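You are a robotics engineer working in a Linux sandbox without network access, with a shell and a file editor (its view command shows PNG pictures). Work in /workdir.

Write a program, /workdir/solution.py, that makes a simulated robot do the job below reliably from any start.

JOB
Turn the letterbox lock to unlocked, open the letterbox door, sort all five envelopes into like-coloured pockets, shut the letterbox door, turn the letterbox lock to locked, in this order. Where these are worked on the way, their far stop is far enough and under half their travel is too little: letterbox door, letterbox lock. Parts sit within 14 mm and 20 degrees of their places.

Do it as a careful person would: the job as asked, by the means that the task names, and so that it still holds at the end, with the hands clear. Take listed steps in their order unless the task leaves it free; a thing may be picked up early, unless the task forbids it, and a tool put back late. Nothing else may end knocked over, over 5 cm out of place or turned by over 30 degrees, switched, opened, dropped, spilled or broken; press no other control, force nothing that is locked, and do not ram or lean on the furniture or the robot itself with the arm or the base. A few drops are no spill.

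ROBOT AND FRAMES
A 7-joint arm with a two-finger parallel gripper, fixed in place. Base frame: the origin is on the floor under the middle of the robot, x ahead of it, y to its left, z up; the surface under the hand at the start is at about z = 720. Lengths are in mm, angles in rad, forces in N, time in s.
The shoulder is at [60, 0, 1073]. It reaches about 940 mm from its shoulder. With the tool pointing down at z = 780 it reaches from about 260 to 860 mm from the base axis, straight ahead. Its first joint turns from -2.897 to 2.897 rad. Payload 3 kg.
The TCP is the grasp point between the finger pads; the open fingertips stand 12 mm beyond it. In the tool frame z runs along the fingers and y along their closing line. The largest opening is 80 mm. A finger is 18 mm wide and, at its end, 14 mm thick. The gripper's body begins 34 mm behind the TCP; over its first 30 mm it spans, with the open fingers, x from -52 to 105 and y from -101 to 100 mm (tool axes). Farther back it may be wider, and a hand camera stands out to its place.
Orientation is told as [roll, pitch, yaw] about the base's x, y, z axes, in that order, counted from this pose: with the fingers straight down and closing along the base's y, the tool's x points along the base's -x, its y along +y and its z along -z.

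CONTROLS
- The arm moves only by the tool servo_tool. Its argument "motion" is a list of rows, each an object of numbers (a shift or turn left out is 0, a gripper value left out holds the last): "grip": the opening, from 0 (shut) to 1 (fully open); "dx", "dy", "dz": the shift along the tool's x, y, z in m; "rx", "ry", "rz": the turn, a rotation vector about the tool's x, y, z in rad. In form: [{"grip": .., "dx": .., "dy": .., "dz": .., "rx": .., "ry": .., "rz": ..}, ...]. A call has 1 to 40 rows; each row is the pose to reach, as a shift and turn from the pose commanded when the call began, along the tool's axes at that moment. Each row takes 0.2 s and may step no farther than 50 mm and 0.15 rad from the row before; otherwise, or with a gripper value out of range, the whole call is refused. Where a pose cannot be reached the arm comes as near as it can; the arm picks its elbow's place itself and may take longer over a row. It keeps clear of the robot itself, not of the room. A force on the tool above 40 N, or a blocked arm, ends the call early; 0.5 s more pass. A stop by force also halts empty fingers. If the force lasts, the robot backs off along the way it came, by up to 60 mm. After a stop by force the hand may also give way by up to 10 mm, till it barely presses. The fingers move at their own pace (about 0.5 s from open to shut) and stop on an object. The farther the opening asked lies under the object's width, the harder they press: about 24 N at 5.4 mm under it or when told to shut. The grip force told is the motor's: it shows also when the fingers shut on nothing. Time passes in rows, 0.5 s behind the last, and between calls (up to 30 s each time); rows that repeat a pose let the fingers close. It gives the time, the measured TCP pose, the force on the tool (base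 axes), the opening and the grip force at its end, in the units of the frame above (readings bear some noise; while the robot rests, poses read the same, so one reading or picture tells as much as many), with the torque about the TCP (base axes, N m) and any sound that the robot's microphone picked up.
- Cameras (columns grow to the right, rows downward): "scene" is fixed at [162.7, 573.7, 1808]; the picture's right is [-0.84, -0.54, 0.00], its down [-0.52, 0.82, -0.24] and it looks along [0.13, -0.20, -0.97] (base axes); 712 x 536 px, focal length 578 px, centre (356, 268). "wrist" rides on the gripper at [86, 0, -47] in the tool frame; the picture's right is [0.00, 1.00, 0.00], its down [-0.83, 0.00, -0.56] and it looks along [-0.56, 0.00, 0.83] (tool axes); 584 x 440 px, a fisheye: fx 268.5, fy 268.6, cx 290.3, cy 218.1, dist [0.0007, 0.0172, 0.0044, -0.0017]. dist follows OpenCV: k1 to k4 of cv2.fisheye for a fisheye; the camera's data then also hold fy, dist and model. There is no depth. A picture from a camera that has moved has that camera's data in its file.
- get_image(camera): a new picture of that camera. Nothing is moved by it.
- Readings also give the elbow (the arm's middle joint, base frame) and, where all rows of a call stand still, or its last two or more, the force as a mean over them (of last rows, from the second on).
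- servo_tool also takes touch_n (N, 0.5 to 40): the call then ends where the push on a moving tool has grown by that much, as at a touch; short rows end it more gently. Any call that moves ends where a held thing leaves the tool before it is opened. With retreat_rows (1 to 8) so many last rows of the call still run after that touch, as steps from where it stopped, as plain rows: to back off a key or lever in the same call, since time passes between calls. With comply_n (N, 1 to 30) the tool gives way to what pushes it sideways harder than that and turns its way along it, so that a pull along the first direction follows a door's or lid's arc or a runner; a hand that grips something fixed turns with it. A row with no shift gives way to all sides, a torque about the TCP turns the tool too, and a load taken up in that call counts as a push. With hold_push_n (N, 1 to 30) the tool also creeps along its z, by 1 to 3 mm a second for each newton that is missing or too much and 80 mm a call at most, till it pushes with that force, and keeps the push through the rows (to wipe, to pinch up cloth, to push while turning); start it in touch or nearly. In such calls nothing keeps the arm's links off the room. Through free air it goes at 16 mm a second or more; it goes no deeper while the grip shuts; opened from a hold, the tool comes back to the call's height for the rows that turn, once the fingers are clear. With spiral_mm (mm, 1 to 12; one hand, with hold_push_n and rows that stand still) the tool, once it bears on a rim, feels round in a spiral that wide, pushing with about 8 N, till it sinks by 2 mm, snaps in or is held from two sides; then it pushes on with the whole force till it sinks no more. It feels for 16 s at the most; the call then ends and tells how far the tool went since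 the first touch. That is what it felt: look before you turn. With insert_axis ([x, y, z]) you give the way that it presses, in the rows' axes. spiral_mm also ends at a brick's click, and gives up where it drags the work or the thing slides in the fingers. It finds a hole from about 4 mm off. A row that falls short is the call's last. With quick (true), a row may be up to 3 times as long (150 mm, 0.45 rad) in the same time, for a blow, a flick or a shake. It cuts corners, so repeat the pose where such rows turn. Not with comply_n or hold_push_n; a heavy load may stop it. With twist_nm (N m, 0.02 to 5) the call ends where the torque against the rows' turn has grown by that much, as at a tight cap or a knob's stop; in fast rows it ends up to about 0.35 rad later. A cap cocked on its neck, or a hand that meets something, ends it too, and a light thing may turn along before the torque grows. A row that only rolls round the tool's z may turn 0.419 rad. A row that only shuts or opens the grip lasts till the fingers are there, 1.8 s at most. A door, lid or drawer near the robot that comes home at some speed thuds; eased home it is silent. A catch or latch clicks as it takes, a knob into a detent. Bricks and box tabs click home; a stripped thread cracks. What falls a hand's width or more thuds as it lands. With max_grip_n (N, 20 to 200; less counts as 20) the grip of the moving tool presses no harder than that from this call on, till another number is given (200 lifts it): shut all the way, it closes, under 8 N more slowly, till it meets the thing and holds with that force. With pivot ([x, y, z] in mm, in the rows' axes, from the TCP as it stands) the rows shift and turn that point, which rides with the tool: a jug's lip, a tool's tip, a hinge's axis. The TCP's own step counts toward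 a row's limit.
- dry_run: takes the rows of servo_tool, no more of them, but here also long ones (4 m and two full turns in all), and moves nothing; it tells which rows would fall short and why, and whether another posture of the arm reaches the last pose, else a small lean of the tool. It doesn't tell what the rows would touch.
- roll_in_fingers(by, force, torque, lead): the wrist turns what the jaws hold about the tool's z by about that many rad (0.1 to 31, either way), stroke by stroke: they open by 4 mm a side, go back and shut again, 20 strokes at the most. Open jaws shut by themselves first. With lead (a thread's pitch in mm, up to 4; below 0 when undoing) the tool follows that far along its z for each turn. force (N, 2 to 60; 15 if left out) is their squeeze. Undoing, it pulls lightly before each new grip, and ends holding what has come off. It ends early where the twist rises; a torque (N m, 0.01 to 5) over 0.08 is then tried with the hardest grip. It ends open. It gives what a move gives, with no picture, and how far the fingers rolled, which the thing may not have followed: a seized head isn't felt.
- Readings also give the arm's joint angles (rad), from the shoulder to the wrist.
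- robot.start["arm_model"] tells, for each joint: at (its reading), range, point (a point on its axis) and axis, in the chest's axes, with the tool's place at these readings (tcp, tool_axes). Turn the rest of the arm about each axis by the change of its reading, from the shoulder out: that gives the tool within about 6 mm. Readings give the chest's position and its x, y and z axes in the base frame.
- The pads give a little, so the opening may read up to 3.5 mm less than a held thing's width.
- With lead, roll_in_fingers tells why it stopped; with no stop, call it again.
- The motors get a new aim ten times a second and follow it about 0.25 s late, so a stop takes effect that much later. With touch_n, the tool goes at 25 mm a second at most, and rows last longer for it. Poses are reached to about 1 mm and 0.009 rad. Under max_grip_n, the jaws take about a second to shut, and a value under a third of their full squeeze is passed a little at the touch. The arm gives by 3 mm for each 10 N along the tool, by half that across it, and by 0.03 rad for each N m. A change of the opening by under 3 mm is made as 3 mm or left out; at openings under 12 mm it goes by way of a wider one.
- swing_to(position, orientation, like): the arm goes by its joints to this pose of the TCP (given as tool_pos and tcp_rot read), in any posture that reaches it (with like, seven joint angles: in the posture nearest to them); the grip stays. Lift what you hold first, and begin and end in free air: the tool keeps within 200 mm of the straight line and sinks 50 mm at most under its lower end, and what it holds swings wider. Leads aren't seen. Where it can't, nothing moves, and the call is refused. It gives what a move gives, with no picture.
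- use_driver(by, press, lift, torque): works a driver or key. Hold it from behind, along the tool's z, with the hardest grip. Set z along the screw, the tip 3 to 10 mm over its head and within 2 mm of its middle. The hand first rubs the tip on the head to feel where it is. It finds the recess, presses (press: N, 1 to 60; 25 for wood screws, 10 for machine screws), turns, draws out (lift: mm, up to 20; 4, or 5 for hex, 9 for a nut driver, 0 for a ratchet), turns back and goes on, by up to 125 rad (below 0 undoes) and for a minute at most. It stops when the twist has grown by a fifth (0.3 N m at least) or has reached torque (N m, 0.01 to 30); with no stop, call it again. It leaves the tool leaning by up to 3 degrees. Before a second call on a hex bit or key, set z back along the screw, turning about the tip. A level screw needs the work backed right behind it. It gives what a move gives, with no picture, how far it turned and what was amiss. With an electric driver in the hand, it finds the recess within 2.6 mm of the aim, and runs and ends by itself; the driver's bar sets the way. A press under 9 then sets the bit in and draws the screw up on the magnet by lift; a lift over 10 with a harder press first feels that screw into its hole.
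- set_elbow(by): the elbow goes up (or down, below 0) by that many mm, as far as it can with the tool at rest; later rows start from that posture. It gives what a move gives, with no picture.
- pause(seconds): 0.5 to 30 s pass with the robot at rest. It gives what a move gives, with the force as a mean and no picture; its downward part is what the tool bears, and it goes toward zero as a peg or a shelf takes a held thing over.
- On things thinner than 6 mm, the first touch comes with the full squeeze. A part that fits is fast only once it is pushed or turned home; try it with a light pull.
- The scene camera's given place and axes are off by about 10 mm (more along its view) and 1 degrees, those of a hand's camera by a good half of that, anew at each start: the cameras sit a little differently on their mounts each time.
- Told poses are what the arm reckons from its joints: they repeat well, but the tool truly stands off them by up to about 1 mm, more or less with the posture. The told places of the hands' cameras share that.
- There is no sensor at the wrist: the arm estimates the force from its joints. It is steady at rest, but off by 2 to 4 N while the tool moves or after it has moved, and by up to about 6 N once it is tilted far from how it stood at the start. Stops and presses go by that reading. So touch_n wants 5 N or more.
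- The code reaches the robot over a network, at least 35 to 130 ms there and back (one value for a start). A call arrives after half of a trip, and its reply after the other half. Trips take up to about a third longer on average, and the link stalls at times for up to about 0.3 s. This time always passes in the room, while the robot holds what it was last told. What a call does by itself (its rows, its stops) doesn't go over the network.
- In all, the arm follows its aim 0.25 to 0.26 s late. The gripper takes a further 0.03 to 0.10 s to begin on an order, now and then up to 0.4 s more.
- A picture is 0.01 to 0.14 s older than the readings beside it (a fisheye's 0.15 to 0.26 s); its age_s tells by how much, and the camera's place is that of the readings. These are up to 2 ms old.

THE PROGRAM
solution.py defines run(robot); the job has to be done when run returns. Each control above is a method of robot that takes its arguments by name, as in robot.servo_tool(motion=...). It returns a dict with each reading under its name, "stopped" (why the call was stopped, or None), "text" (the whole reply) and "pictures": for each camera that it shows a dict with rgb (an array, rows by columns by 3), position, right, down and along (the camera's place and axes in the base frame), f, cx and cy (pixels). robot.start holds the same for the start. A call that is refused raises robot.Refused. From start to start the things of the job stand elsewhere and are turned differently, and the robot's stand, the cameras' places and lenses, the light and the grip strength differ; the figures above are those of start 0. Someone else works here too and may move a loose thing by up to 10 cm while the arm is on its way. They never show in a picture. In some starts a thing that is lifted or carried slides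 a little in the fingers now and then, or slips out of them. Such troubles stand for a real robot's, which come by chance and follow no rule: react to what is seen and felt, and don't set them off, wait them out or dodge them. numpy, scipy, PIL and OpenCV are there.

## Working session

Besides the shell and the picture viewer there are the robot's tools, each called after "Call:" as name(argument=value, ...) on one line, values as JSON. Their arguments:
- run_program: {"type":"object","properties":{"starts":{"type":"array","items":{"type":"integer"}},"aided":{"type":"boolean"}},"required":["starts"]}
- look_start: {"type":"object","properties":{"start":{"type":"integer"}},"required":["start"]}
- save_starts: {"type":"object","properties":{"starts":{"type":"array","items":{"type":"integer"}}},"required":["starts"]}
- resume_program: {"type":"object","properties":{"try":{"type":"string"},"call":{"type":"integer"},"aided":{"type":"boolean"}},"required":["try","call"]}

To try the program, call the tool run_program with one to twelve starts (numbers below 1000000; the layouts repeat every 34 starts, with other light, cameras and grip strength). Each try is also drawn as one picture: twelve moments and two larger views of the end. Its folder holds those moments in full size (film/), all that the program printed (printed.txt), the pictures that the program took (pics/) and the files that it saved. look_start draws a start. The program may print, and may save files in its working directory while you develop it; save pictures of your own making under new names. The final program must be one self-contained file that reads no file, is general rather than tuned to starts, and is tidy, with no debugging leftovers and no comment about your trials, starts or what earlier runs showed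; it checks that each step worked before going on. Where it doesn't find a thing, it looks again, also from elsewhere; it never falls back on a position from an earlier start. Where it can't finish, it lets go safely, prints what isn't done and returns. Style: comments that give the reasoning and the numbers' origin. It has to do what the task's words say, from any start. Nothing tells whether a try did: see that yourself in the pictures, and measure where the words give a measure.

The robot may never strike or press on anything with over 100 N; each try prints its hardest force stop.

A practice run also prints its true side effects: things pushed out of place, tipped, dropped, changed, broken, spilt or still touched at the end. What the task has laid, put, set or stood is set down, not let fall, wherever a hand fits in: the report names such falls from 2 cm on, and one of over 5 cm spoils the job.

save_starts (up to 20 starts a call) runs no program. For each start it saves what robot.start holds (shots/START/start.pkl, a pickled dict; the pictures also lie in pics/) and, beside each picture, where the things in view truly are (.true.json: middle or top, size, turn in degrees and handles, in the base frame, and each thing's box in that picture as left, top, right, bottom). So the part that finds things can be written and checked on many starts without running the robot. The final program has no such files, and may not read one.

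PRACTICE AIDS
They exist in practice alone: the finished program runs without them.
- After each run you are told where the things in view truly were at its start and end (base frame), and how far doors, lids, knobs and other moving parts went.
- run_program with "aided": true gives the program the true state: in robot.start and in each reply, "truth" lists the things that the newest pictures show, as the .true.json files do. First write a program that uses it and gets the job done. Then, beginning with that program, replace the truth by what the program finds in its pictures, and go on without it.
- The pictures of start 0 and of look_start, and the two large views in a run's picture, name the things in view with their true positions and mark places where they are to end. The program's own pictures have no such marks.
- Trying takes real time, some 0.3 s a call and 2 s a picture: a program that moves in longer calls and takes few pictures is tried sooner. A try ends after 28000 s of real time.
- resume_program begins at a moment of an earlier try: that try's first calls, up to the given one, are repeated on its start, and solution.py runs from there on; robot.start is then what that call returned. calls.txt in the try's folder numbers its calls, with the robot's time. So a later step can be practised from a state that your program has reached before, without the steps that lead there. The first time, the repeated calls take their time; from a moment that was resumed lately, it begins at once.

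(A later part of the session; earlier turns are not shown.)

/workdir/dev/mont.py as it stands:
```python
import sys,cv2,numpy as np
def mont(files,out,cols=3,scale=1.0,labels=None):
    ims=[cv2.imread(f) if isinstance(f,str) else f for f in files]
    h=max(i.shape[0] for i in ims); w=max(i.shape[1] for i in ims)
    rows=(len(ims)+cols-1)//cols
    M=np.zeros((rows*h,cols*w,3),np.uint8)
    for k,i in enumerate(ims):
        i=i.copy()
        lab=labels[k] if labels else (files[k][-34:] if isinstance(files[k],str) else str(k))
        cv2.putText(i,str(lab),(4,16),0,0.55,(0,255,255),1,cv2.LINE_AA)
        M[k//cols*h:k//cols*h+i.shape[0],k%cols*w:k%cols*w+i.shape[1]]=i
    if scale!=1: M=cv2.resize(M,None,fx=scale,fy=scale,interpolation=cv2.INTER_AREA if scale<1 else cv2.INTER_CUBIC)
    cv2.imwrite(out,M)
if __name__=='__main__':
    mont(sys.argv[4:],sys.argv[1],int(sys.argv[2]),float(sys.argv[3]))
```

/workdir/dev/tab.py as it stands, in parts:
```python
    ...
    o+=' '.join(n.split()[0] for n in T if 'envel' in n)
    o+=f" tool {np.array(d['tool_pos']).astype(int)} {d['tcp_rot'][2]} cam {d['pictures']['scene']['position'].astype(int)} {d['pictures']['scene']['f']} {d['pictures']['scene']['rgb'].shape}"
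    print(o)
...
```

View /workdir/dev/m1.png

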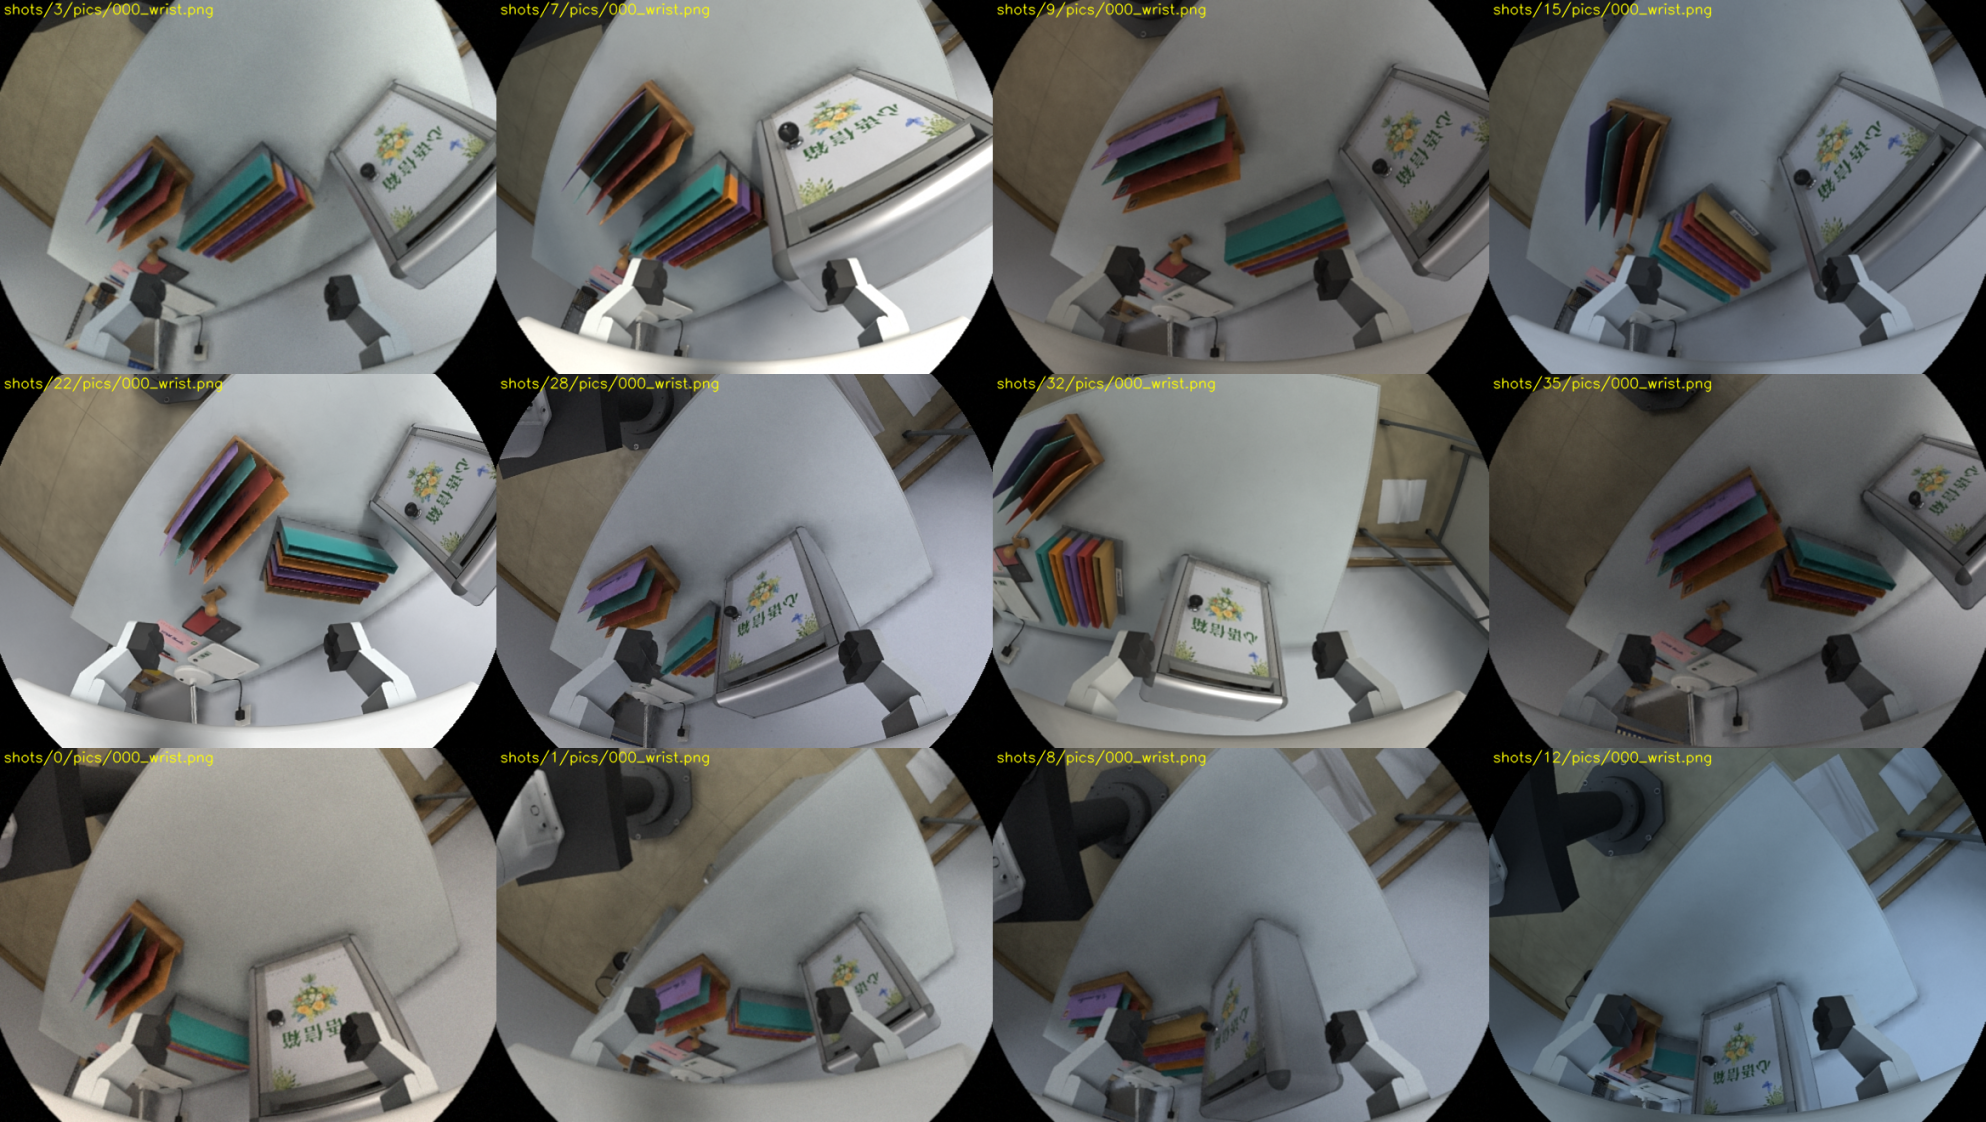

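```bash
cd /workdir; python3 - <<'E'
import json,os,numpy as np
seen=set()
for s in sorted(int(x) for x in os.listdir('shots')):
    for c in('wrist','scene'):
        for t in json.load(open(f'shots/{s}/pics/000_{c}.true.json'))['things']:
            if t['name'] not in seen or t['name']=='letterbox lock': print(s,c,t); seen.add(t['name'])
E
python3 - <<'E'
import cv2
a=cv2.imread('/workdir/shots/7/pics/000_wrist.png')[60:380,260:584]
b=cv2.imread('/workdir/shots/4/pics/000_scene.png')[70:390,230:600]
import numpy as np
cv2.imwrite('/workdir/dev/m1.png',cv2.resize(np.hstack([a,b]),None,fx=2.8,fy=2.8,interpolation=cv2.INTER_CUBIC))
E
```

```text
0 wrist {'name': 'letterbox door', 'centre': [343.0, 609.0, 858.0], 'handles': [[349.0, 548.0, 863.0]], 'moves': 'turns', 'axis': [0.0, 0.0, -1.0], 'pivot': [310.0, 689.0, 738.0], 'now': 0.0, 'shut_open': [0.0, 112.0], 'box': [298, 222, 494, 434]}
0 wrist {'name': 'sorting rack', 'centre': [605.0, 412.0, 776.0], 'size': [256.0, 172.0, 112.0], 'yaw': 56.0, 'tilt': 0, 'foot_top_z': [720.0, 832.0], 'box': [188, 286, 294, 380]}
0 wrist {'name': 'red envelope', 'centre': [371.0, 281.0, 781.0], 'size': [220.0, 110.0, 2.0], 'yaw': -50.0, 'tilt': 85, 'foot_top_z': [726.0, 836.0], 'box': [105, 223, 195, 333]}
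0 wrist {'name': 'purple envelope', 'centre': [322.0, 240.0, 781.0], 'size': [220.0, 110.0, 2.0], 'yaw': -50.0, 'tilt': 85, 'foot_top_z': [726.0, 836.0], 'box': [78, 194, 161, 311]}
0 wrist {'name': 'orange envelope', 'centre': [396.0, 302.0, 781.0], 'size': [220.0, 110.0, 2.0], 'yaw': -50.0, 'tilt': 85, 'foot_top_z': [726.0, 836.0], 'box': [118, 236, 212, 341]}
0 wrist {'name': 'teal envelope', 'centre': [347.0, 261.0, 781.0], 'size': [220.0, 110.0, 2.0], 'yaw': -50.0, 'tilt': 85, 'foot_top_z': [726.0, 836.0], 'box': [91, 210, 178, 322]}
0 wrist {'name': 'black key', 'centre': [358.0, 552.0, 863.0], 'size': [40.0, 23.0, 6.0], 'yaw': 23.0, 'tilt': 2, 'foot_top_z': [859.0, 866.0], 'box': [313, 307, 334, 322]}
0 wrist {'name': 'letterbox', 'centre': [384.0, 627.0, 866.0], 'size': [215.0, 100.0, 292.0], 'yaw': -67.0, 'tilt': 0, 'foot_top_z': [720.0, 1012.0], 'box': [292, 218, 524, 451]}
0 wrist {'name': 'letter stand', 'centre': [356.0, 269.0, 738.0], 'size': [236.0, 116.0, 36.0], 'yaw': -50.0, 'tilt': 0, 'foot_top_z': [720.0, 756.0], 'box': [95, 175, 220, 295]}
3 wrist {'name': 'brown envelope', 'centre': [417.0, 590.0, 832.0], 'size': [230.0, 120.0, 1.0], 'yaw': -124.0, 'tilt': 70, 'foot_top_z': [724.0, 940.0], 'box': [489, 212, 561, 282]}
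4 wrist {'name': 'letterbox lock', 'centre': [355.0, 641.0, 863.0], 'moves': 'turns', 'axis': [0.93, 0.37, 0.0], 'pivot': [340.0, 643.0, 863.0], 'now': 0.0, 'shut_open': [0.0, 90.0], 'box': [545, 166, 555, 172]}
4 wrist {'name': 'rubber stamp', 'centre': [636.0, 262.0, 759.0], 'size': [62.0, 32.0, 78.0], 'yaw': -57.0, 'tilt': 0, 'foot_top_z': [720.0, 798.0], 'handles': [[636.0, 262.0, 781.0]], 'box': [242, 258, 277, 300]}
4 scene {'name': 'letterbox lock', 'centre': [355.0, 641.0, 863.0], 'moves': 'turns', 'axis': [0.93, 0.37, 0.0], 'pivot': [340.0, 643.0, 863.0], 'now': 0.0, 'shut_open': [0.0, 90.0]}
5 wrist {'name': 'letterbox lock', 'centre': [435.0, 560.0, 863.0], 'moves': 'turns', 'axis': [0.98, 0.18, 0.0], 'pivot': [420.0, 565.0, 863.0], 'now': 0.0, 'shut_open': [0.0, 90.0], 'box': [598, 189, 605, 193]}
5 scene {'name': 'letterbox lock', 'centre': [435.0, 560.0, 863.0], 'moves': 'turns', 'axis': [0.98, 0.18, 0.0], 'pivot': [420.0, 565.0, 863.0], 'now': 0.0, 'shut_open': [0.0, 90.0]}
9 wrist {'name': 'letterbox lock', 'centre': [454.0, 592.0, 863.0], 'moves': 'turns', 'axis': [0.42, 0.91, 0.0], 'pivot': [441.0, 583.0, 863.0], 'now': 0.0, 'shut_open': [0.0, 90.0], 'box': [458, 195, 465, 205]}
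9 scene {'name': 'letterbox lock', 'centre': [454.0, 592.0, 863.0], 'moves': 'turns', 'axis': [0.42, 0.91, 0.0], 'pivot': [441.0, 583.0, 863.0], 'now': 0.0, 'shut_open': [0.0, 90.0]}
11 wrist {'name': 'letterbox lock', 'centre': [407.0, 528.0, 863.0], 'moves': 'turns', 'axis': [0.35, 0.94, 0.0], 'pivot': [395.0, 518.0, 863.0], 'now': 0.0, 'shut_open': [0.0, 90.0], 'box': [571, 114, 582, 130]}
11 wrist {'name': 'ink pad', 'centre': [806.0, 134.0, 728.0], 'size': [110.0, 144.0, 16.0], 'yaw': -41.0, 'tilt': 0, 'foot_top_z': [720.0, 736.0], 'box': [211, 262, 302, 321]}
11 scene {'name': 'letterbox lock', 'centre': [407.0, 528.0, 863.0], 'moves': 'turns', 'axis': [0.35, 0.94, 0.0], 'pivot': [395.0, 518.0, 863.0], 'now': 0.0, 'shut_open': [0.0, 90.0]}
14 wrist {'name': 'letterbox lock', 'centre': [431.0, 602.0, 863.0], 'moves': 'turns', 'axis': [0.18, 0.98, 0.0], 'pivot': [421.0, 590.0, 863.0], 'now': 0.0, 'shut_open': [0.0, 90.0], 'box': [549, 134, 569, 174]}
14 scene {'name': 'letterbox lock', 'centre': [431.0, 602.0, 863.0], 'moves': 'turns', 'axis': [0.18, 0.98, 0.0], 'pivot': [421.0, 590.0, 863.0], 'now': 0.0, 'shut_open': [0.0, 90.0]}
19 wrist {'name': 'letterbox lock', 'centre': [450.0, 620.0, 863.0], 'moves': 'turns', 'axis': [0.89, 0.45, 0.0], 'pivot': [434.0, 621.0, 863.0], 'now': 0.0, 'shut_open': [0.0, 90.0], 'box': [584, 114, 594, 123]}
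19 scene {'name': 'letterbox lock', 'centre': [450.0, 620.0, 863.0], 'moves': 'turns', 'axis': [0.89, 0.45, 0.0], 'pivot': [434.0, 621.0, 863.0], 'now': 0.0, 'shut_open': [0.0, 90.0]}
22 wrist {'name': 'letterbox lock', 'centre': [460.0, 592.0, 863.0], 'moves': 'turns', 'axis': [0.37, 0.93, 0.0], 'pivot': [448.0, 582.0, 863.0], 'now': 0.0, 'shut_open': [0.0, 90.0], 'box': [480, 158, 494, 190]}
22 scene {'name': 'letterbox lock', 'centre': [460.0, 592.0, 863.0], 'moves': 'turns', 'axis': [0.37, 0.93, 0.0], 'pivot': [448.0, 582.0, 863.0], 'now': 0.0, 'shut_open': [0.0, 90.0]}
27 wrist {'name': 'letterbox lock', 'centre': [379.0, 621.0, 863.0], 'moves': 'turns', 'axis': [0.93, 0.37, 0.0], 'pivot': [363.0, 623.0, 863.0], 'now': 0.0, 'shut_open': [0.0, 90.0], 'box': [567, 170, 574, 174]}
27 scene {'name': 'letterbox lock', 'centre': [379.0, 621.0, 863.0], 'moves': 'turns', 'axis': [0.93, 0.37, 0.0], 'pivot': [363.0, 623.0, 863.0], 'now': 0.0, 'shut_open': [0.0, 90.0]}
35 wrist {'name': 'letterbox lock', 'centre': [401.0, 627.0, 863.0], 'moves': 'turns', 'axis': [0.65, 0.76, 0.0], 'pivot': [386.0, 622.0, 863.0], 'now': 0.0, 'shut_open': [0.0, 90.0], 'box': [499, 148, 509, 156]}
35 scene {'name': 'letterbox lock', 'centre': [401.0, 627.0, 863.0], 'moves': 'turns', 'axis': [0.65, 0.76, 0.0], 'pivot': [386.0, 622.0, 863.0], 'now': 0.0, 'shut_open': [0.0, 90.0]}
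36 wrist {'name': 'letterbox lock', 'centre': [360.0, 643.0, 863.0], 'moves': 'turns', 'axis': [0.81, 0.58, 0.0], 'pivot': [345.0, 642.0, 863.0], 'now': 0.0, 'shut_open': [0.0, 90.0], 'box': [571, 136, 581, 145]}
36 scene {'name': 'letterbox lock', 'centre': [360.0, 643.0, 863.0], 'moves': 'turns', 'axis': [0.81, 0.58, 0.0], 'pivot': [345.0, 642.0, 863.0], 'now': 0.0, 'shut_open': [0.0, 90.0]}
37 wrist {'name': 'letterbox lock', 'centre': [441.0, 520.0, 863.0], 'moves': 'turns', 'axis': [0.56, 0.83, 0.0], 'pivot': [427.0, 513.0, 863.0], 'now': 0.0, 'shut_open': [0.0, 90.0], 'box': [464, 166, 483, 200]}
37 scene {'name': 'letterbox lock', 'centre': [441.0, 520.0, 863.0], 'moves': 'turns', 'axis': [0.56, 0.83, 0.0], 'pivot': [427.0, 513.0, 863.0], 'now': 0.0, 'shut_open': [0.0, 90.0]}
69 wrist {'name': 'letterbox lock', 'centre': [401.0, 627.0, 863.0], 'moves': 'turns', 'axis': [0.65, 0.76, 0.0], 'pivot': [386.0, 622.0, 863.0], 'now': 0.0, 'shut_open': [0.0, 90.0], 'box': [520, 166, 529, 175]}
69 scene {'name': 'letterbox lock', 'centre': [401.0, 627.0, 863.0], 'moves': 'turns', 'axis': [0.65, 0.76, 0.0], 'pivot': [386.0, 622.0, 863.0], 'now': 0.0, 'shut_open': [0.0, 90.0]}
```

View /workdir/dev/m1.png

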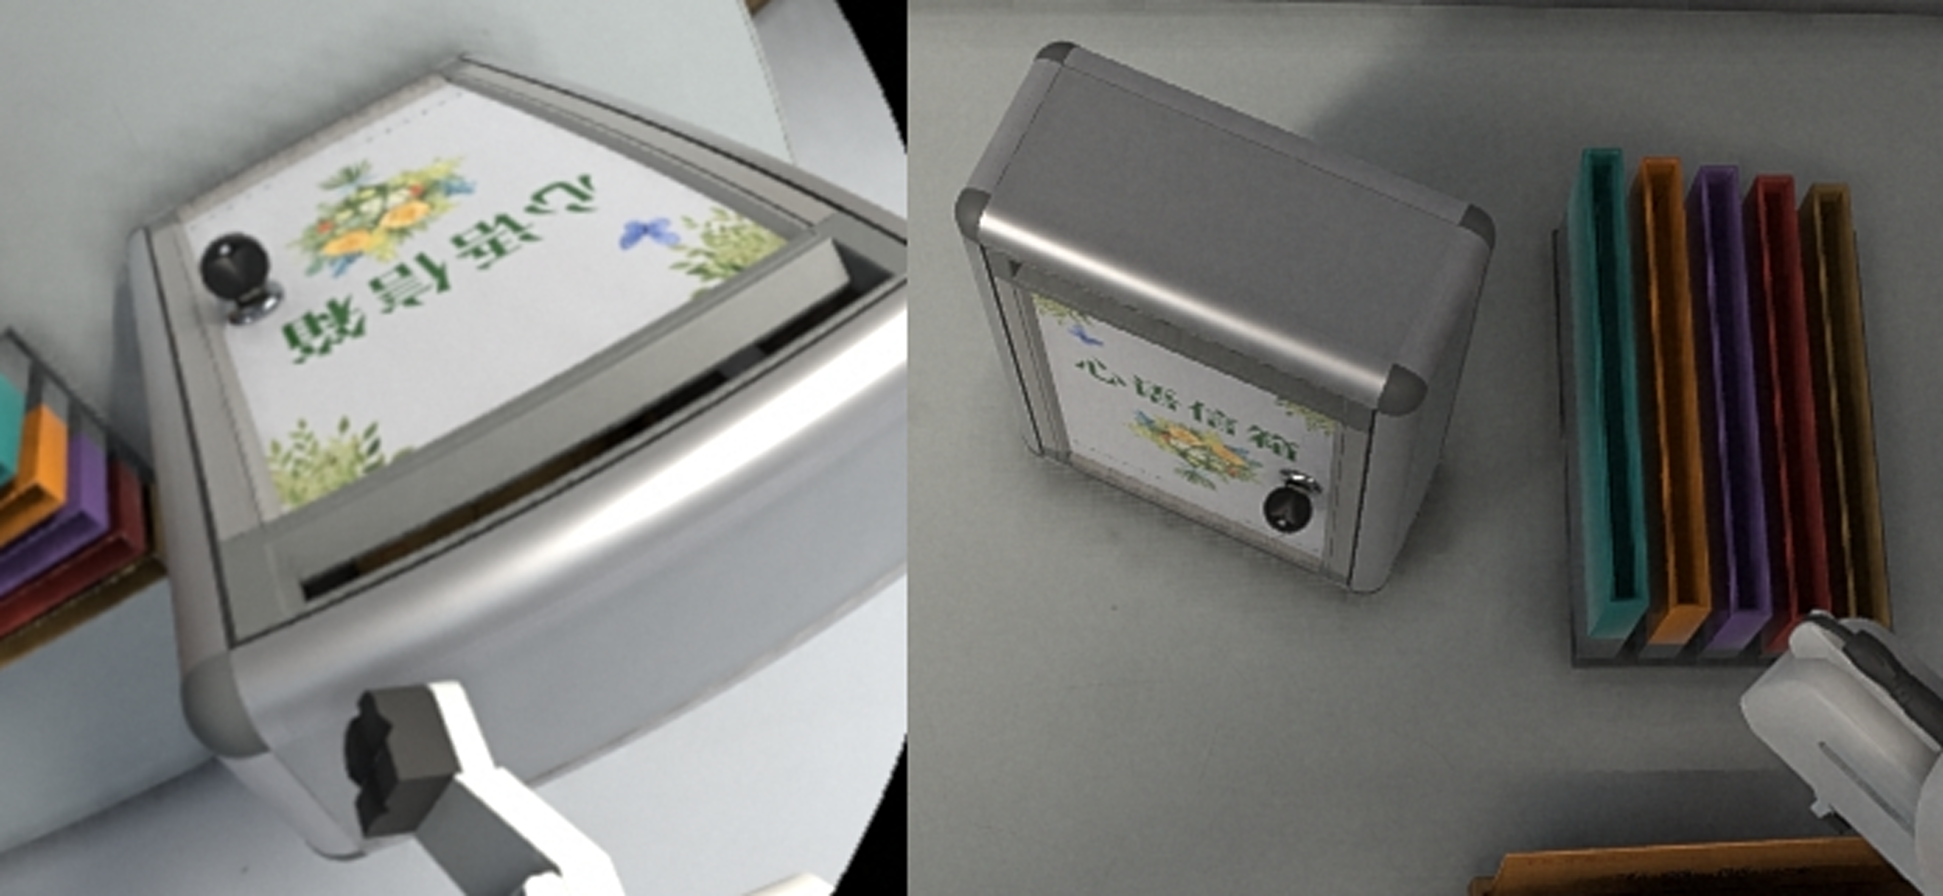

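```bash
cd /workdir; cat > dev/layouts.py <<'E'
import json,os,numpy as np
def load(s):
    T={}
    for c in('wrist','scene'):
        for t in json.load(open(f'/workdir/shots/{s}/pics/000_{c}.true.json'))['things']: T[t['name']]=t
    return T
def poses(s):
    T=load(s);o={}
    if 'letterbox' in T: o['box']=(*T['letterbox']['centre'][:2],np.radians(T['letterbox']['yaw']))
    else:
        d=T['letterbox door'];pv=np.array(d['pivot'][:2]);h=np.array(d['handles'][0][:2])
        a=np.arctan2(*(h-pv)[::-1])-np.arctan2(-62.6+44.7,145)
        R=np.array([[np.cos(a),-np.sin(a)],[np.sin(a),np.cos(a)]])
        o['box']=(*(pv-R@[-86,-44.7]),a)
    o['rack']=(*T['sorting rack']['centre'][:2],np.radians(T['sorting rack']['yaw']))
    E=np.array([T[c+' envelope']['centre'][:2] for c in('purple','teal','red','orange')]);a=np.radians(T['red envelope']['yaw'])
    o['env']=E
    o['stand']=(*(E.mean(0)-4*np.array([-np.sin(a),np.cos(a)])),a)
    return o
if __name__=='__main__':
    import cv2
    from mont import mont
    ims=[]
    for s in range(34):
        o=poses(s);im=np.full((400,330,3),255,np.uint8)
        P=lambda p:(int(30+p[0]/3),int(290-p[1]/3))
        def rect(c,sx,sy,col,off=(0,0)):
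            R=np.array([[np.cos(c[2]),-np.sin(c[2])],[np.sin(c[2]),np.cos(c[2])]])
            cv2.polylines(im,[np.array([P(c[:2]+R@(np.array([i*sx/2,j*sy/2])+off)) for i,j in((1,1),(1,-1),(-1,-1),(-1,1))])],1,col,1,cv2.LINE_AA)
        rect(o['box'],215,100,(0,0,0));rect(o['rack'],256,172,(200,0,0));rect(o['stand'],236,116,(0,0,200));rect(o['box'],200,250,(0,200,0),(59,-62-34-125))
        cv2.circle(im,P((60,0)),30,(0,0,0),1);cv2.putText(im,str(s),(5,390),0,1,(0,0,0),2)
        ims.append(im);print(s,{k:np.round([v[0],v[1],np.degrees(v[2])]).astype(int).tolist() for k,v in o.items() if k!='env'})
    mont(ims,'/workdir/dev/m1.png',9,0.66)
E
cd dev; python3 layouts.py
```

```text
0 {'box': [384, 627, -67], 'rack': [605, 412, 56], 'stand': [356, 268, -50]}
1 {'box': [375, 699, -41], 'rack': [624, 547, 74], 'stand': [499, 297, -56]}
2 {'box': [351, 720, -54], 'rack': [555, 555, 23], 'stand': [351, 405, -56]}
3 {'box': [407, 589, -34], 'rack': [594, 335, 137], 'stand': [543, 94, -54]}
4 {'box': [365, 717, -68], 'rack': [560, 536, 46], 'stand': [338, 339, -41]}
5 {'box': [459, 633, -79], 'rack': [643, 410, -9], 'stand': [454, 203, -54]}
6 {'box': [361, 726, -73], 'rack': [603, 531, -19], 'stand': [411, 393, -32]}
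7 {'box': [348, 573, -57], 'rack': [563, 358, 130], 'stand': [397, 228, -54]}
8 {'box': [281, 569, -27], 'rack': [561, 373, -62], 'stand': [407, 189, -70]}
9 {'box': [409, 654, -25], 'rack': [686, 497, 120], 'stand': [461, 258, -71]}
10 {'box': [437, 539, -28], 'rack': [659, 374, -128], 'stand': [452, 202, -61]}
11 {'box': [357, 586, -20], 'rack': [598, 373, -122], 'stand': [466, 160, -56]}
12 {'box': [432, 569, -58], 'rack': [679, 413, 71], 'stand': [519, 232, -44]}
13 {'box': [426, 568, -56], 'rack': [707, 393, 100], 'stand': [482, 208, -55]}
14 {'box': [372, 651, -11], 'rack': [630, 433, -119], 'stand': [383, 275, -71]}
15 {'box': [392, 571, -30], 'rack': [667, 363, -142], 'stand': [458, 184, -25]}
16 {'box': [442, 652, -38], 'rack': [637, 446, 106], 'stand': [424, 242, -55]}
17 {'box': [398, 696, -65], 'rack': [622, 440, -62], 'stand': [465, 246, -13]}
18 {'box': [386, 609, -18], 'rack': [655, 501, -127], 'stand': [412, 310, -54]}
19 {'box': [453, 696, -63], 'rack': [670, 478, -38], 'stand': [607, 231, -51]}
20 {'box': [336, 687, -54], 'rack': [523, 487, -113], 'stand': [436, 246, -43]}
21 {'box': [403, 618, -29], 'rack': [639, 422, 34], 'stand': [409, 259, -64]}
22 {'box': [412, 651, -22], 'rack': [636, 482, 78], 'stand': [492, 259, -40]}
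23 {'box': [407, 708, -45], 'rack': [658, 499, -162], 'stand': [395, 340, -44]}
24 {'box': [383, 664, -52], 'rack': [624, 420, -88], 'stand': [458, 216, -65]}
25 {'box': [490, 602, -31], 'rack': [679, 372, -166], 'stand': [519, 147, -56]}
26 {'box': [410, 702, -70], 'rack': [651, 493, 130], 'stand': [570, 261, -48]}
27 {'box': [389, 696, -69], 'rack': [605, 452, 98], 'stand': [437, 223, -57]}
28 {'box': [426, 530, -48], 'rack': [680, 371, 142], 'stand': [475, 187, -63]}
29 {'box': [406, 668, -73], 'rack': [643, 489, 10], 'stand': [385, 375, -54]}
30 {'box': [438, 646, -51], 'rack': [685, 387, -79], 'stand': [539, 196, -44]}
31 {'box': [345, 729, -10], 'rack': [614, 568, -104], 'stand': [485, 352, -44]}
32 {'box': [717, 256, -114], 'rack': [697, -77, 162], 'stand': [419, -88, -66]}
33 {'box': [712, 218, -122], 'rack': [780, -116, 83], 'stand': [467, -117, -67]}
```

View /workdir/dev/m1.png

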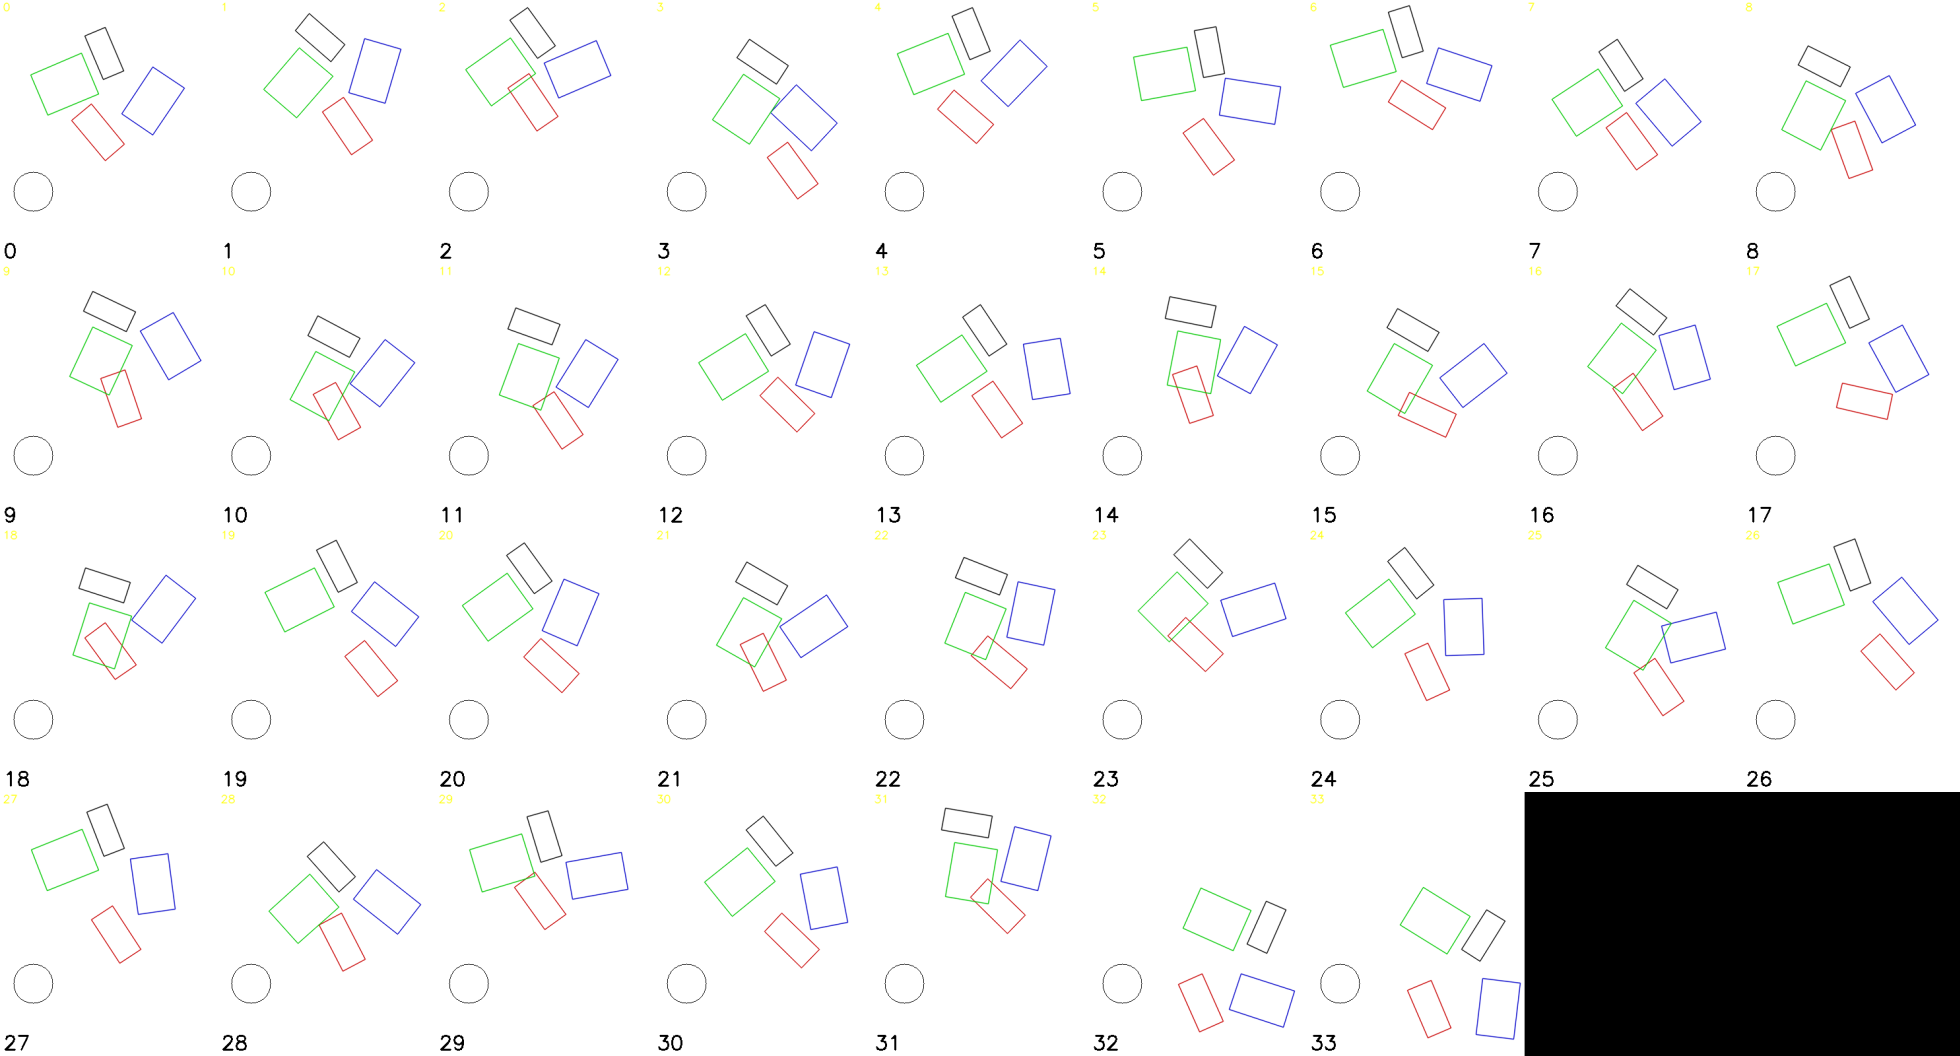

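```bash
cd /workdir; cat > dev/xlib.py <<'E'
import numpy as np, cv2, pickle, time
from scipy.spatial.transform import Rotation as Rot
R0=np.diag([-1.,1,-1])
def rz(a): return Rot.from_rotvec([0,0,a]).as_matrix()
def rx(a): return Rot.from_rotvec([a,0,0]).as_matrix()
def ry(a): return Rot.from_rotvec([0,a,0]).as_matrix()
rad=np.radians
def T_(R=np.eye(3),p=(0,0,0)):
    T=np.eye(4);T[:3,:3]=R;T[:3,3]=p;return T
def pose_of(r): return T_(Rot.from_euler('xyz',r['tcp_rot']).as_matrix()@R0,r['tool_pos'])
def rpy(T): return Rot.from_matrix(T[:3,:3]@R0).as_euler('xyz').tolist()
def unit(v): v=np.array(v,float); return v/np.linalg.norm(v)
def frame(z,x):
    z=unit(z);x=np.array(x,float);x=unit(x-z*(x@z));return np.c_[x,np.cross(z,x),z]
def interp(A,B,t):
    w=Rot.from_matrix(A[:3,:3].T@B[:3,:3]).as_rotvec()
    return T_(A[:3,:3]@Rot.from_rotvec(w*t).as_matrix(),A[:3,3]+(B[:3,3]-A[:3,3])*t)
def dist(A,B): return np.linalg.norm(A[:3,3]-B[:3,3]),Rot.from_matrix(A[:3,:3].T@B[:3,:3]).magnitude()
class X:
    def __init__(s,robot):
        s.r=robot;s.last=robot.start;s.cmd=pose_of(s.last);s.n=0;s.truth={};s.note(s.last)
    def note(s,r):
        s.last=r
        tr=r.get('truth')
        if tr:
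            for t in (tr['things'] if isinstance(tr,dict) else tr): s.truth[t['name']]=t
    @property
    def T(s): return pose_of(s.last)
    def show(s,tag=''):
        r=s.last
        print(tag,'t',r['time_s'],'p',r['tool_pos'],'F',r['wrist_force'],'M',r['wrist_torque'],'op',r['opening'],r['grasp_force'],'q',r['joint angles'],'stop',r['stopped'],r.get('sound',''),flush=True)
    def path(s,Ts,grip=None,step=40,turn=0.13,tag='',**kw):
        P=[];A=s.cmd
        for B in Ts:
            d,a=dist(A,B);n=max(1,int(np.ceil(max(d/step,a/turn)-1e-6)))
            P+=[interp(A,B,(i+1)/n) for i in range(n)];A=B
        while P:
            c,P=P[:40],P[40:];rows=[]
            for B in c:
                D=np.linalg.inv(s.cmd)@B;w=Rot.from_matrix(D[:3,:3]).as_rotvec()
                row=dict(zip(('dx','dy','dz','rx','ry','rz'),map(float,[*(D[:3,3]/1000),*w])))
                if grip is not None: row['grip']=grip/80
                rows.append(row)
            r=s.r.servo_tool(motion=rows,**kw);s.note(r)
            d,a=dist(c[-1],s.T)
            if r['stopped'] or d>4 or a>0.04 or 'comply_n' in kw or 'hold_push_n' in kw:
                s.cmd=s.T;print('  off',round(d,1),round(a,3),r['text'].replace('\n',' | ')[:600])
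                if r['stopped']: break
            else: s.cmd=c[-1]
        s.show(tag);return r
    def go(s,T,**kw): return s.path([T],**kw)
    def grip(s,g,**kw):
        r=s.r.servo_tool(motion=[{'grip':g/80}]*3,**kw);s.note(r);s.show('grip');return r
    def swing(s,T,like=None):
        kw={} if like is None else {'like':[float(v) for v in like]}
        r=s.r.swing_to(position=T[:3,3].tolist(),orientation=rpy(T),**kw);s.note(r);s.cmd=s.T;s.show('swing');return r
    def pic(s,cam='wrist',name=None):
        r=s.r.get_image(camera=cam);p=dict(r['pictures'][cam]);
        tr=r.get('truth')
        if tr:
            for t in (tr['things'] if isinstance(tr,dict) else tr): s.truth[t['name']]=t
        p['T']=s.T;p['truth']=dict(s.truth);p['opening']=s.last['opening'];p['q']=s.last['joint angles']
        name=name or f'{s.n:02d}';s.n+=1
        pickle.dump(p,open(f'x_{name}_{cam}.pkl','wb'));cv2.imwrite(f'x_{name}_{cam}.png',p['rgb'][...,::-1]);return p
    def box(s):
        d=s.truth['letterbox door'];pv=np.array(d['pivot'][:2])
        if 'letterbox' in s.truth:
            b=s.truth['letterbox'];return T_(rz(rad(b['yaw'])),[*b['centre'][:2],720])
        h=np.array(d['handles'][0][:2]);a=np.arctan2(*(h-pv)[::-1])-np.arctan2(-62.6+44.7,145)
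        return T_(rz(a),[*(pv-rz(a)[:2,:2]@[-86,-44.7]),720])
    def thing(s,n):
        b=s.truth[n];return T_(rz(rad(b['yaw'])),[*b['centre'][:2],720])
E
cat > dev/e1.py <<'E'
def run(robot):
    x=X(robot);print(type(robot.start.get('truth')),robot.start.keys())
    B=x.box();K=x.thing('sorting rack');S=x.thing('letter stand')
    t0=time.time()
    r=x.go(T_(R0,[250,400,1150]));print(r.keys(),type(r['pictures']),time.time()-t0);print(r['text'])
    # gripper close to the scene camera
    x.go(T_(R0@ry(-1.2)@rz(0),[330,480,1400]));x.pic('scene')
    x.go(T_(rz(0.9)@R0@ry(-1.45),[300,560,1420]));x.pic('scene')
    x.go(T_(rz(0.9)@R0@ry(-1.45)@rz(-1.57),[300,560,1420]));x.pic('scene')
    x.grip(0);x.pic('scene');x.pic()
    x.grip(80)
    x.go(T_(R0,[350,400,1150]))
    x.go(K@T_(rz(-1.57)@R0,[0,0,200]));x.pic()
    x.go(K@T_(R0,[0,0,200]));x.pic()
    x.go(K@T_(R0@ry(0.6),[0,0,220]));x.pic()
    x.go(S@T_(R0,[0,0,200]));x.pic()
    x.go(S@T_(rz(1.57)@R0,[0,0,200]));x.pic()
    x.go(B@T_(frame([0,1,-0.8],[0,0,1]@np.eye(3)*-1+np.array([0,-1,0])),[0,-170,230]));x.pic();x.pic('scene')
    print(x.truth)
E
cat dev/xlib.py dev/e1.py > solution.py
```

```text
(no output)
```

Call:
run_program(starts=[0], aided=true)

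```text
start 0: the program ran to its end; ended at 39 s after 25 calls; force stops 0; side effects: none; picture: runs/004_start0/film.png
truly, at the start (base frame, mm): letterbox door middle [343.0, 609.0, 858.0], turned to 0.0 degrees (shut 0.0, open 112.0); sorting rack middle [605.0, 412.0, 776.0], turned 56.0 degrees; red envelope middle [371.0, 281.0, 781.0], turned -50.0 degrees; purple envelope middle [322.0, 240.0, 781.0], turned -50.0 degrees; orange envelope middle [396.0, 302.0, 781.0], turned -50.0 degrees; teal envelope middle [347.0, 261.0, 781.0], turned -50.0 degrees; black key middle [358.0, 552.0, 863.0], turned 23.0 degrees; letterbox middle [384.0, 627.0, 866.0], turned -67.0 degrees; letter stand middle [356.0, 269.0, 738.0], turned -50.0 degrees
truly, at the end (base frame, mm): letterbox lock middle [376.0, 550.0, 863.0], turned to 0.0 degrees (shut 0.0, open 90.0); letterbox door middle [343.0, 609.0, 858.0], turned to 0.0 degrees (shut 0.0, open 112.0); sorting rack middle [605.0, 412.0, 776.0], turned 56.0 degrees; red envelope middle [371.0, 281.0, 781.0], turned -50.0 degrees; purple envelope middle [322.0, 240.0, 781.0], turned -50.0 degrees; orange envelope middle [396.0, 302.0, 781.0], turned -50.0 degrees; teal envelope middle [347.0, 261.0, 781.0], turned -50.0 degrees; black key middle [358.0, 552.0, 863.0], turned 23.0 degrees; letterbox middle [384.0, 627.0, 866.0], turned -67.0 degrees; letter stand middle [356.0, 269.0, 738.0], turned -50.0 degrees
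truly, parts that move: letterbox door turns from 0 (shut) to 112 (open) degrees: 0 at the start, 0 to 0 on the way, 0 at the end; letterbox lock turns from 0 (shut) to 90 (open) degrees: 0 at the start, 0 to 0 on the way, 0 at the end
]
 t 31.4 p [355.9, 269.2, 911.5] F [0.4, -1.2, -0.1] M [0.2, 0.11, -0.09] op 80.0 0.0 q [0.66, -0.155, 0.082, 2.742, 0.033, 0.522, 1.587] stop None 
 t 34.7 p [356.3, 269.5, 919.3] F [-0.2, -0.5, -0.1] M [0.06, -0.11, -0.09] op 80.0 0.1 q [0.791, -0.166, -0.056, 2.71, -0.003, 0.599, 0.035] stop None 
 t 39.1 p [226.1, 561.4, 950.9] F [1.0, -1.5, 0.1] M [0.18, 0.18, 0.33] op 80.0 0.0 q [2.492, 0.45, -1.168, 2.286, -1.108, 0.375, 2.063] stop None 
{'letterbox door': {'name': 'letterbox door', 'centre': [343.0, 609.0, 858.0], 'handles': [[349.0, 548.0, 863.0]], 'moves': 'turns', 'axis': [0.0, 0.0, -1.0], 'pivot': [310.0, 689.0, 738.0], 'now': 0.0, 'shut_open': [0.0, 112.0]}, 'sorting rack': {'name': 'sorting rack', 'centre': [605.0, 412.0, 776.0], 'size': [256.0, 172.0, 112.0], 'yaw': 56.0, 'tilt': 0, 'foot_top_z': [720.0, 832.0]}, 'red envelope': {'name': 'red envelope', 'centre': [371.0, 281.0, 781.0], 'size': [220.0, 110.0, 2.0], 'yaw': -50.0, 'tilt': 85, 'foot_top_z': [726.0, 836.0]}, 'purple envelope': {'name': 'purple envelope', 'centre': [322.0, 240.0, 781.0], 'size': [220.0, 110.0, 2.0], 'yaw': -50.0, 'tilt': 85, 'foot_top_z': [726.0, 836.0]}, 'orange envelope': {'name': 'orange envelope', 'centre': [396.0, 302.0, 781.0], 'size': [220.0, 110.0, 2.0], 'yaw': -50.0, 'tilt': 85, 'foot_top_z': [726.0, 836.0]}, 'teal envelope': {'name': 'teal envelope', 'centre': [347.0, 261.0, 781.0], 'size': [220.0, 110.0, 2.0], 'yaw': -50.0, 'tilt': 85, 'foot_top_z': [726.0, 836.0]}, 'black key': {'name': 'black key', 'centre': [358.0, 552.0, 863.0], 'size':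 [40.0, 23.0, 6.0], 'yaw': 23.0, 'tilt': 2, 'foot_top_z': [859.0, 866.0]}, 'letterbox': {'name': 'letterbox', 'centre': [384.0, 627.0, 866.0], 'size': [215.0, 100.0, 292.0], 'yaw': -67.0, 'tilt': 0, 'foot_top_z': [720.0, 1012.0]}, 'letter stand': {'name': 'letter stand', 'centre': [356.0, 269.0, 738.0], 'size': [236.0, 116.0, 36.0], 'yaw': -50.0, 'tilt': 0, 'foot_top_z': [720.0, 756.0]}, 'rubber stamp': {'name': 'rubber stamp', 'centre': [672.0, 156.0, 759.0], 'size': [62.0, 32.0, 78.0], 'yaw': -57.0, 'tilt': 0, 'foot_top_z': [720.0, 798.0], 'handles': [[672.0, 156.0, 781.0]]}, 'ink pad': {'name': 'ink pad', 'centre': [806.0, 134.0, 728.0], 'size': [110.0, 144.0, 16.0], 'yaw': -41.0, 'tilt': 0, 'foot_top_z': [720.0, 736.0]}, 'letterbox lock': {'name': 'letterbox lock', 'centre': [376.0, 550.0, 863.0], 'moves': 'turns', 'axis': [0.92, 0.39, 0.0], 'pivot': [360.0, 553.0, 863.0], 'now': 0.0, 'shut_open': [0.0, 90.0]}}
```

```bash
cd /workdir/runs/004_start0; ls . pics | head -80; head -c 3500 printed.txt; cat calls.txt | cut -c1-150| head -8; python3 ../../dev/mont.py ../../dev/m1.png 2 1.3 x_00_scene.png x_01_scene.png x_02_scene.png x_03_scene.png;  python3 ../../dev/mont.py ../../dev/m2.png 3 1.1 x_0[5-9]_wrist.png x_10_wrist.png
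```

```text
.:
calls.txt
film
film.png
pics
printed.txt
solution.py
x_00_scene.pkl
x_00_scene.png
x_01_scene.pkl
x_01_scene.png
x_02_scene.pkl
x_02_scene.png
x_03_scene.pkl
x_03_scene.png
x_04_wrist.pkl
x_04_wrist.png
x_05_wrist.pkl
x_05_wrist.png
x_06_wrist.pkl
x_06_wrist.png
x_07_wrist.pkl
x_07_wrist.png
x_08_wrist.pkl
x_08_wrist.png
x_09_wrist.pkl
x_09_wrist.png
x_10_wrist.pkl
x_10_wrist.png
x_11_scene.pkl
x_11_scene.png

pics:
000_scene.json
000_scene.png
000_wrist.json
000_wrist.png
003_scene.json
003_scene.png
005_scene.json
005_scene.png
007_scene.json
007_scene.png
009_scene.json
009_scene.png
010_wrist.json
010_wrist.png
015_wrist.json
015_wrist.png
018_wrist.json
018_wrist.png
020_wrist.json
020_wrist.png
023_wrist.json
023_wrist.png
025_wrist.json
025_wrist.png
028_wrist.json
028_wrist.png
029_scene.json
029_scene.png
<class 'list'> dict_keys(['stopped', 'text', 'time_s', 'tool_pos', 'tcp_rot', 'wrist_force', 'wrist_torque', 'opening', 'grasp_force', 'joint angles', 'elbow', 'chest position', 'chest axes', 'truth', 'pictures', 'arm_model'])
 t 1.7 p [250.6, 399.6, 1150.4] F [-0.8, -0.4, 0.0] M [0.06, -0.01, -0.13] op 80.0 0.0 q [1.208, -0.368, -0.073, 2.251, -0.026, 1.255, 1.148] stop None 
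dict_keys(['stopped', 'text', 'time_s', 'tool_pos', 'tcp_rot', 'wrist_force', 'wrist_torque', 'opening', 'grasp_force', 'joint angles', 'elbow', "joints allow a turn about the tool's z of", 'chest position', 'chest axes', 'truth', 'pictures']) <class 'dict'> 1.0010809898376465
time_s: 1.7
tool_pos: [250.6, 399.6, 1150.4]
tcp_rot: [0.002, 0.002, 0.0]
wrist_force: [-0.8, -0.4, 0.0]
wrist_torque: [0.06, -0.01, -0.13]
opening: 80.0
grasp_force: 0.0
joint angles: [1.208, -0.368, -0.073, 2.251, -0.026, 1.255, 1.148]
elbow: [53.0, -37.0, 1396.9]
joints allow a turn about the tool's z of: [1.047, -5.585]
chest position: [0.1, -0.1, 1073.2]
chest axes: [[1.0, -0.0001, 0.0], [0.0001, 1.0, 0.0], [0.0, 0.0, 1.0]]
 t 4.3 p [329.8, 479.9, 1400.2] F [0.7, 0.4, -0.8] M [0.03, 0.09, -0.01] op 80.0 0.0 q [1.037, -0.229, 0.286, 1.82, -1.129, 1.319, 1.504] stop None 
 t 6.7 p [299.5, 559.7, 1419.8] F [2.6, -1.7, -1.5] M [0.21, -0.01, 0.54] op 80.0 0.0 q [1.068, -0.264, 0.014, 1.944, -1.48, 0.178, 1.506] stop None 
 t 10.1 p [300.2, 559.6, 1420.2] F [2.7, -1.0, 0.8] M [-0.08, 0.09, 0.48] op 80.0 0.1 q [1.115, -0.262, -0.024, 1.941, -1.497, 0.187, -0.058] stop None 
grip t 11.9 p [300.2, 559.6, 1420.4] F [2.7, -0.9, 0.5] M [-0.06, 0.09, 0.47] op 0.0 18.6 q [1.115, -0.262, -0.024, 1.941, -1.496, 0.187, -0.058] stop None 
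grip t 13.7 p [300.2, 559.6, 1420.4] F [2.7, -0.9, 0.5] M [-0.06, 0.08, 0.47] op 80.0 0.1 q [1.115, -0.262, -0.024, 1.941, -1.496, 0.187, -0.058] stop None 
 t 18.4 p [349.7, 400.1, 1150.2] F [-1.1, 0.8, -1.6] M [-0.06, -0.04, 0.0] op 80.0 0.0 q [1.04, -0.209, -0.091, 2.098, -0.012, 1.253, 0.955] stop None 
 t 21.6 p [604.7, 412.9, 920.6] F [0.3, -0.5, 0.7] M [0.02, -0.1, -0.15] op 80.0 0.2 q [0.848, 0.585, -0.236, 1.648, 0.161, 0.932, 1.147] stop None 
 t 25.6 p [604.6, 412.0, 920.7] F [1.8, -0.2, 1.0] M [0.03, 0.18, -0.21] op 80.0 0.2 q [0.606, 0.569, 0.051, 1.656, -0.035, 0.918, -0.309] stop None 
 t 27.5 p [604.7, 412.1, 938.8] F [-1.7, 1.2, -0.9] M [0.04, -0.2, -0.1] op 80.0 0.1 q [0.712, 1.201, -0.045, 0.461, -0.124, 2.026, -0.316] stop None 
  off 8.5 0.033 time_s: 31.4 | tool_pos: [355.9, 269.2, 911.5] | tcp_rot: [0.033, 0.005, -0.875] | wrist_force: [0.4, -1.2, -0.1] | wrist_torque: [0.2, 0.11, -0.09] | opening: 80.0 | grasp_force: 0.0 | joint angles: [0.66, -0.155, 0.082, 2.742, 0.033, 0.522, 1.587] | elbow: [81.0, 25.1, 1398.1] | joints allow a turn about the tool's z of: [0.524, -5.411] | chest position: [0.0, -0.1, 1073.2] | chest axes: [[1.0, 0.0, 0.0001], [0.0, 1.0, 0.0001], [-0.0001, -0.0001, 1.0]]
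 t 31.4 p [355.9, 269.2, 911.5] F [0.4, -1.2, -0.1] M [0.2, 0.11, -0.09] op 80.0 0.0 q [0.66, -0.155, 0.082, 2.742, 0.033, 0.522, 1.587] stop None 
 t 34.7 p [356.3, 269.5, 919.3] F [-0.2, -0.5, -0.1] M [0.06, -0.11, -0.09] op 80.0 0.1 q [0.791, -0.166, -0.056, 2.71, -0.003, 0.599, 0.035] stop None 
 t 39.1 p [226.1, 561.4, 950.9] F [1.0, -1.5, 0.1] M [0.18, 0.18, 0.33] op 80.0 0.0 q [2.492, 0.45, -1.168, 2.286, -1.108, 0.375, 2.063] stop None 
{'letterbox door': {'name': 'letterbox door', 'centre': [343.0, 609.0, 858.0], 'handles': [[349.0, 548.0, 863.0]], 'm1 1.7 s servo_tool
2 4.3 s servo_tool
3 4.3 s get_image
4 6.7 s servo_tool
5 6.7 s get_image
6 10.1 s servo_tool
7 10.1 s get_image
8 11.9 s servo_tool
```

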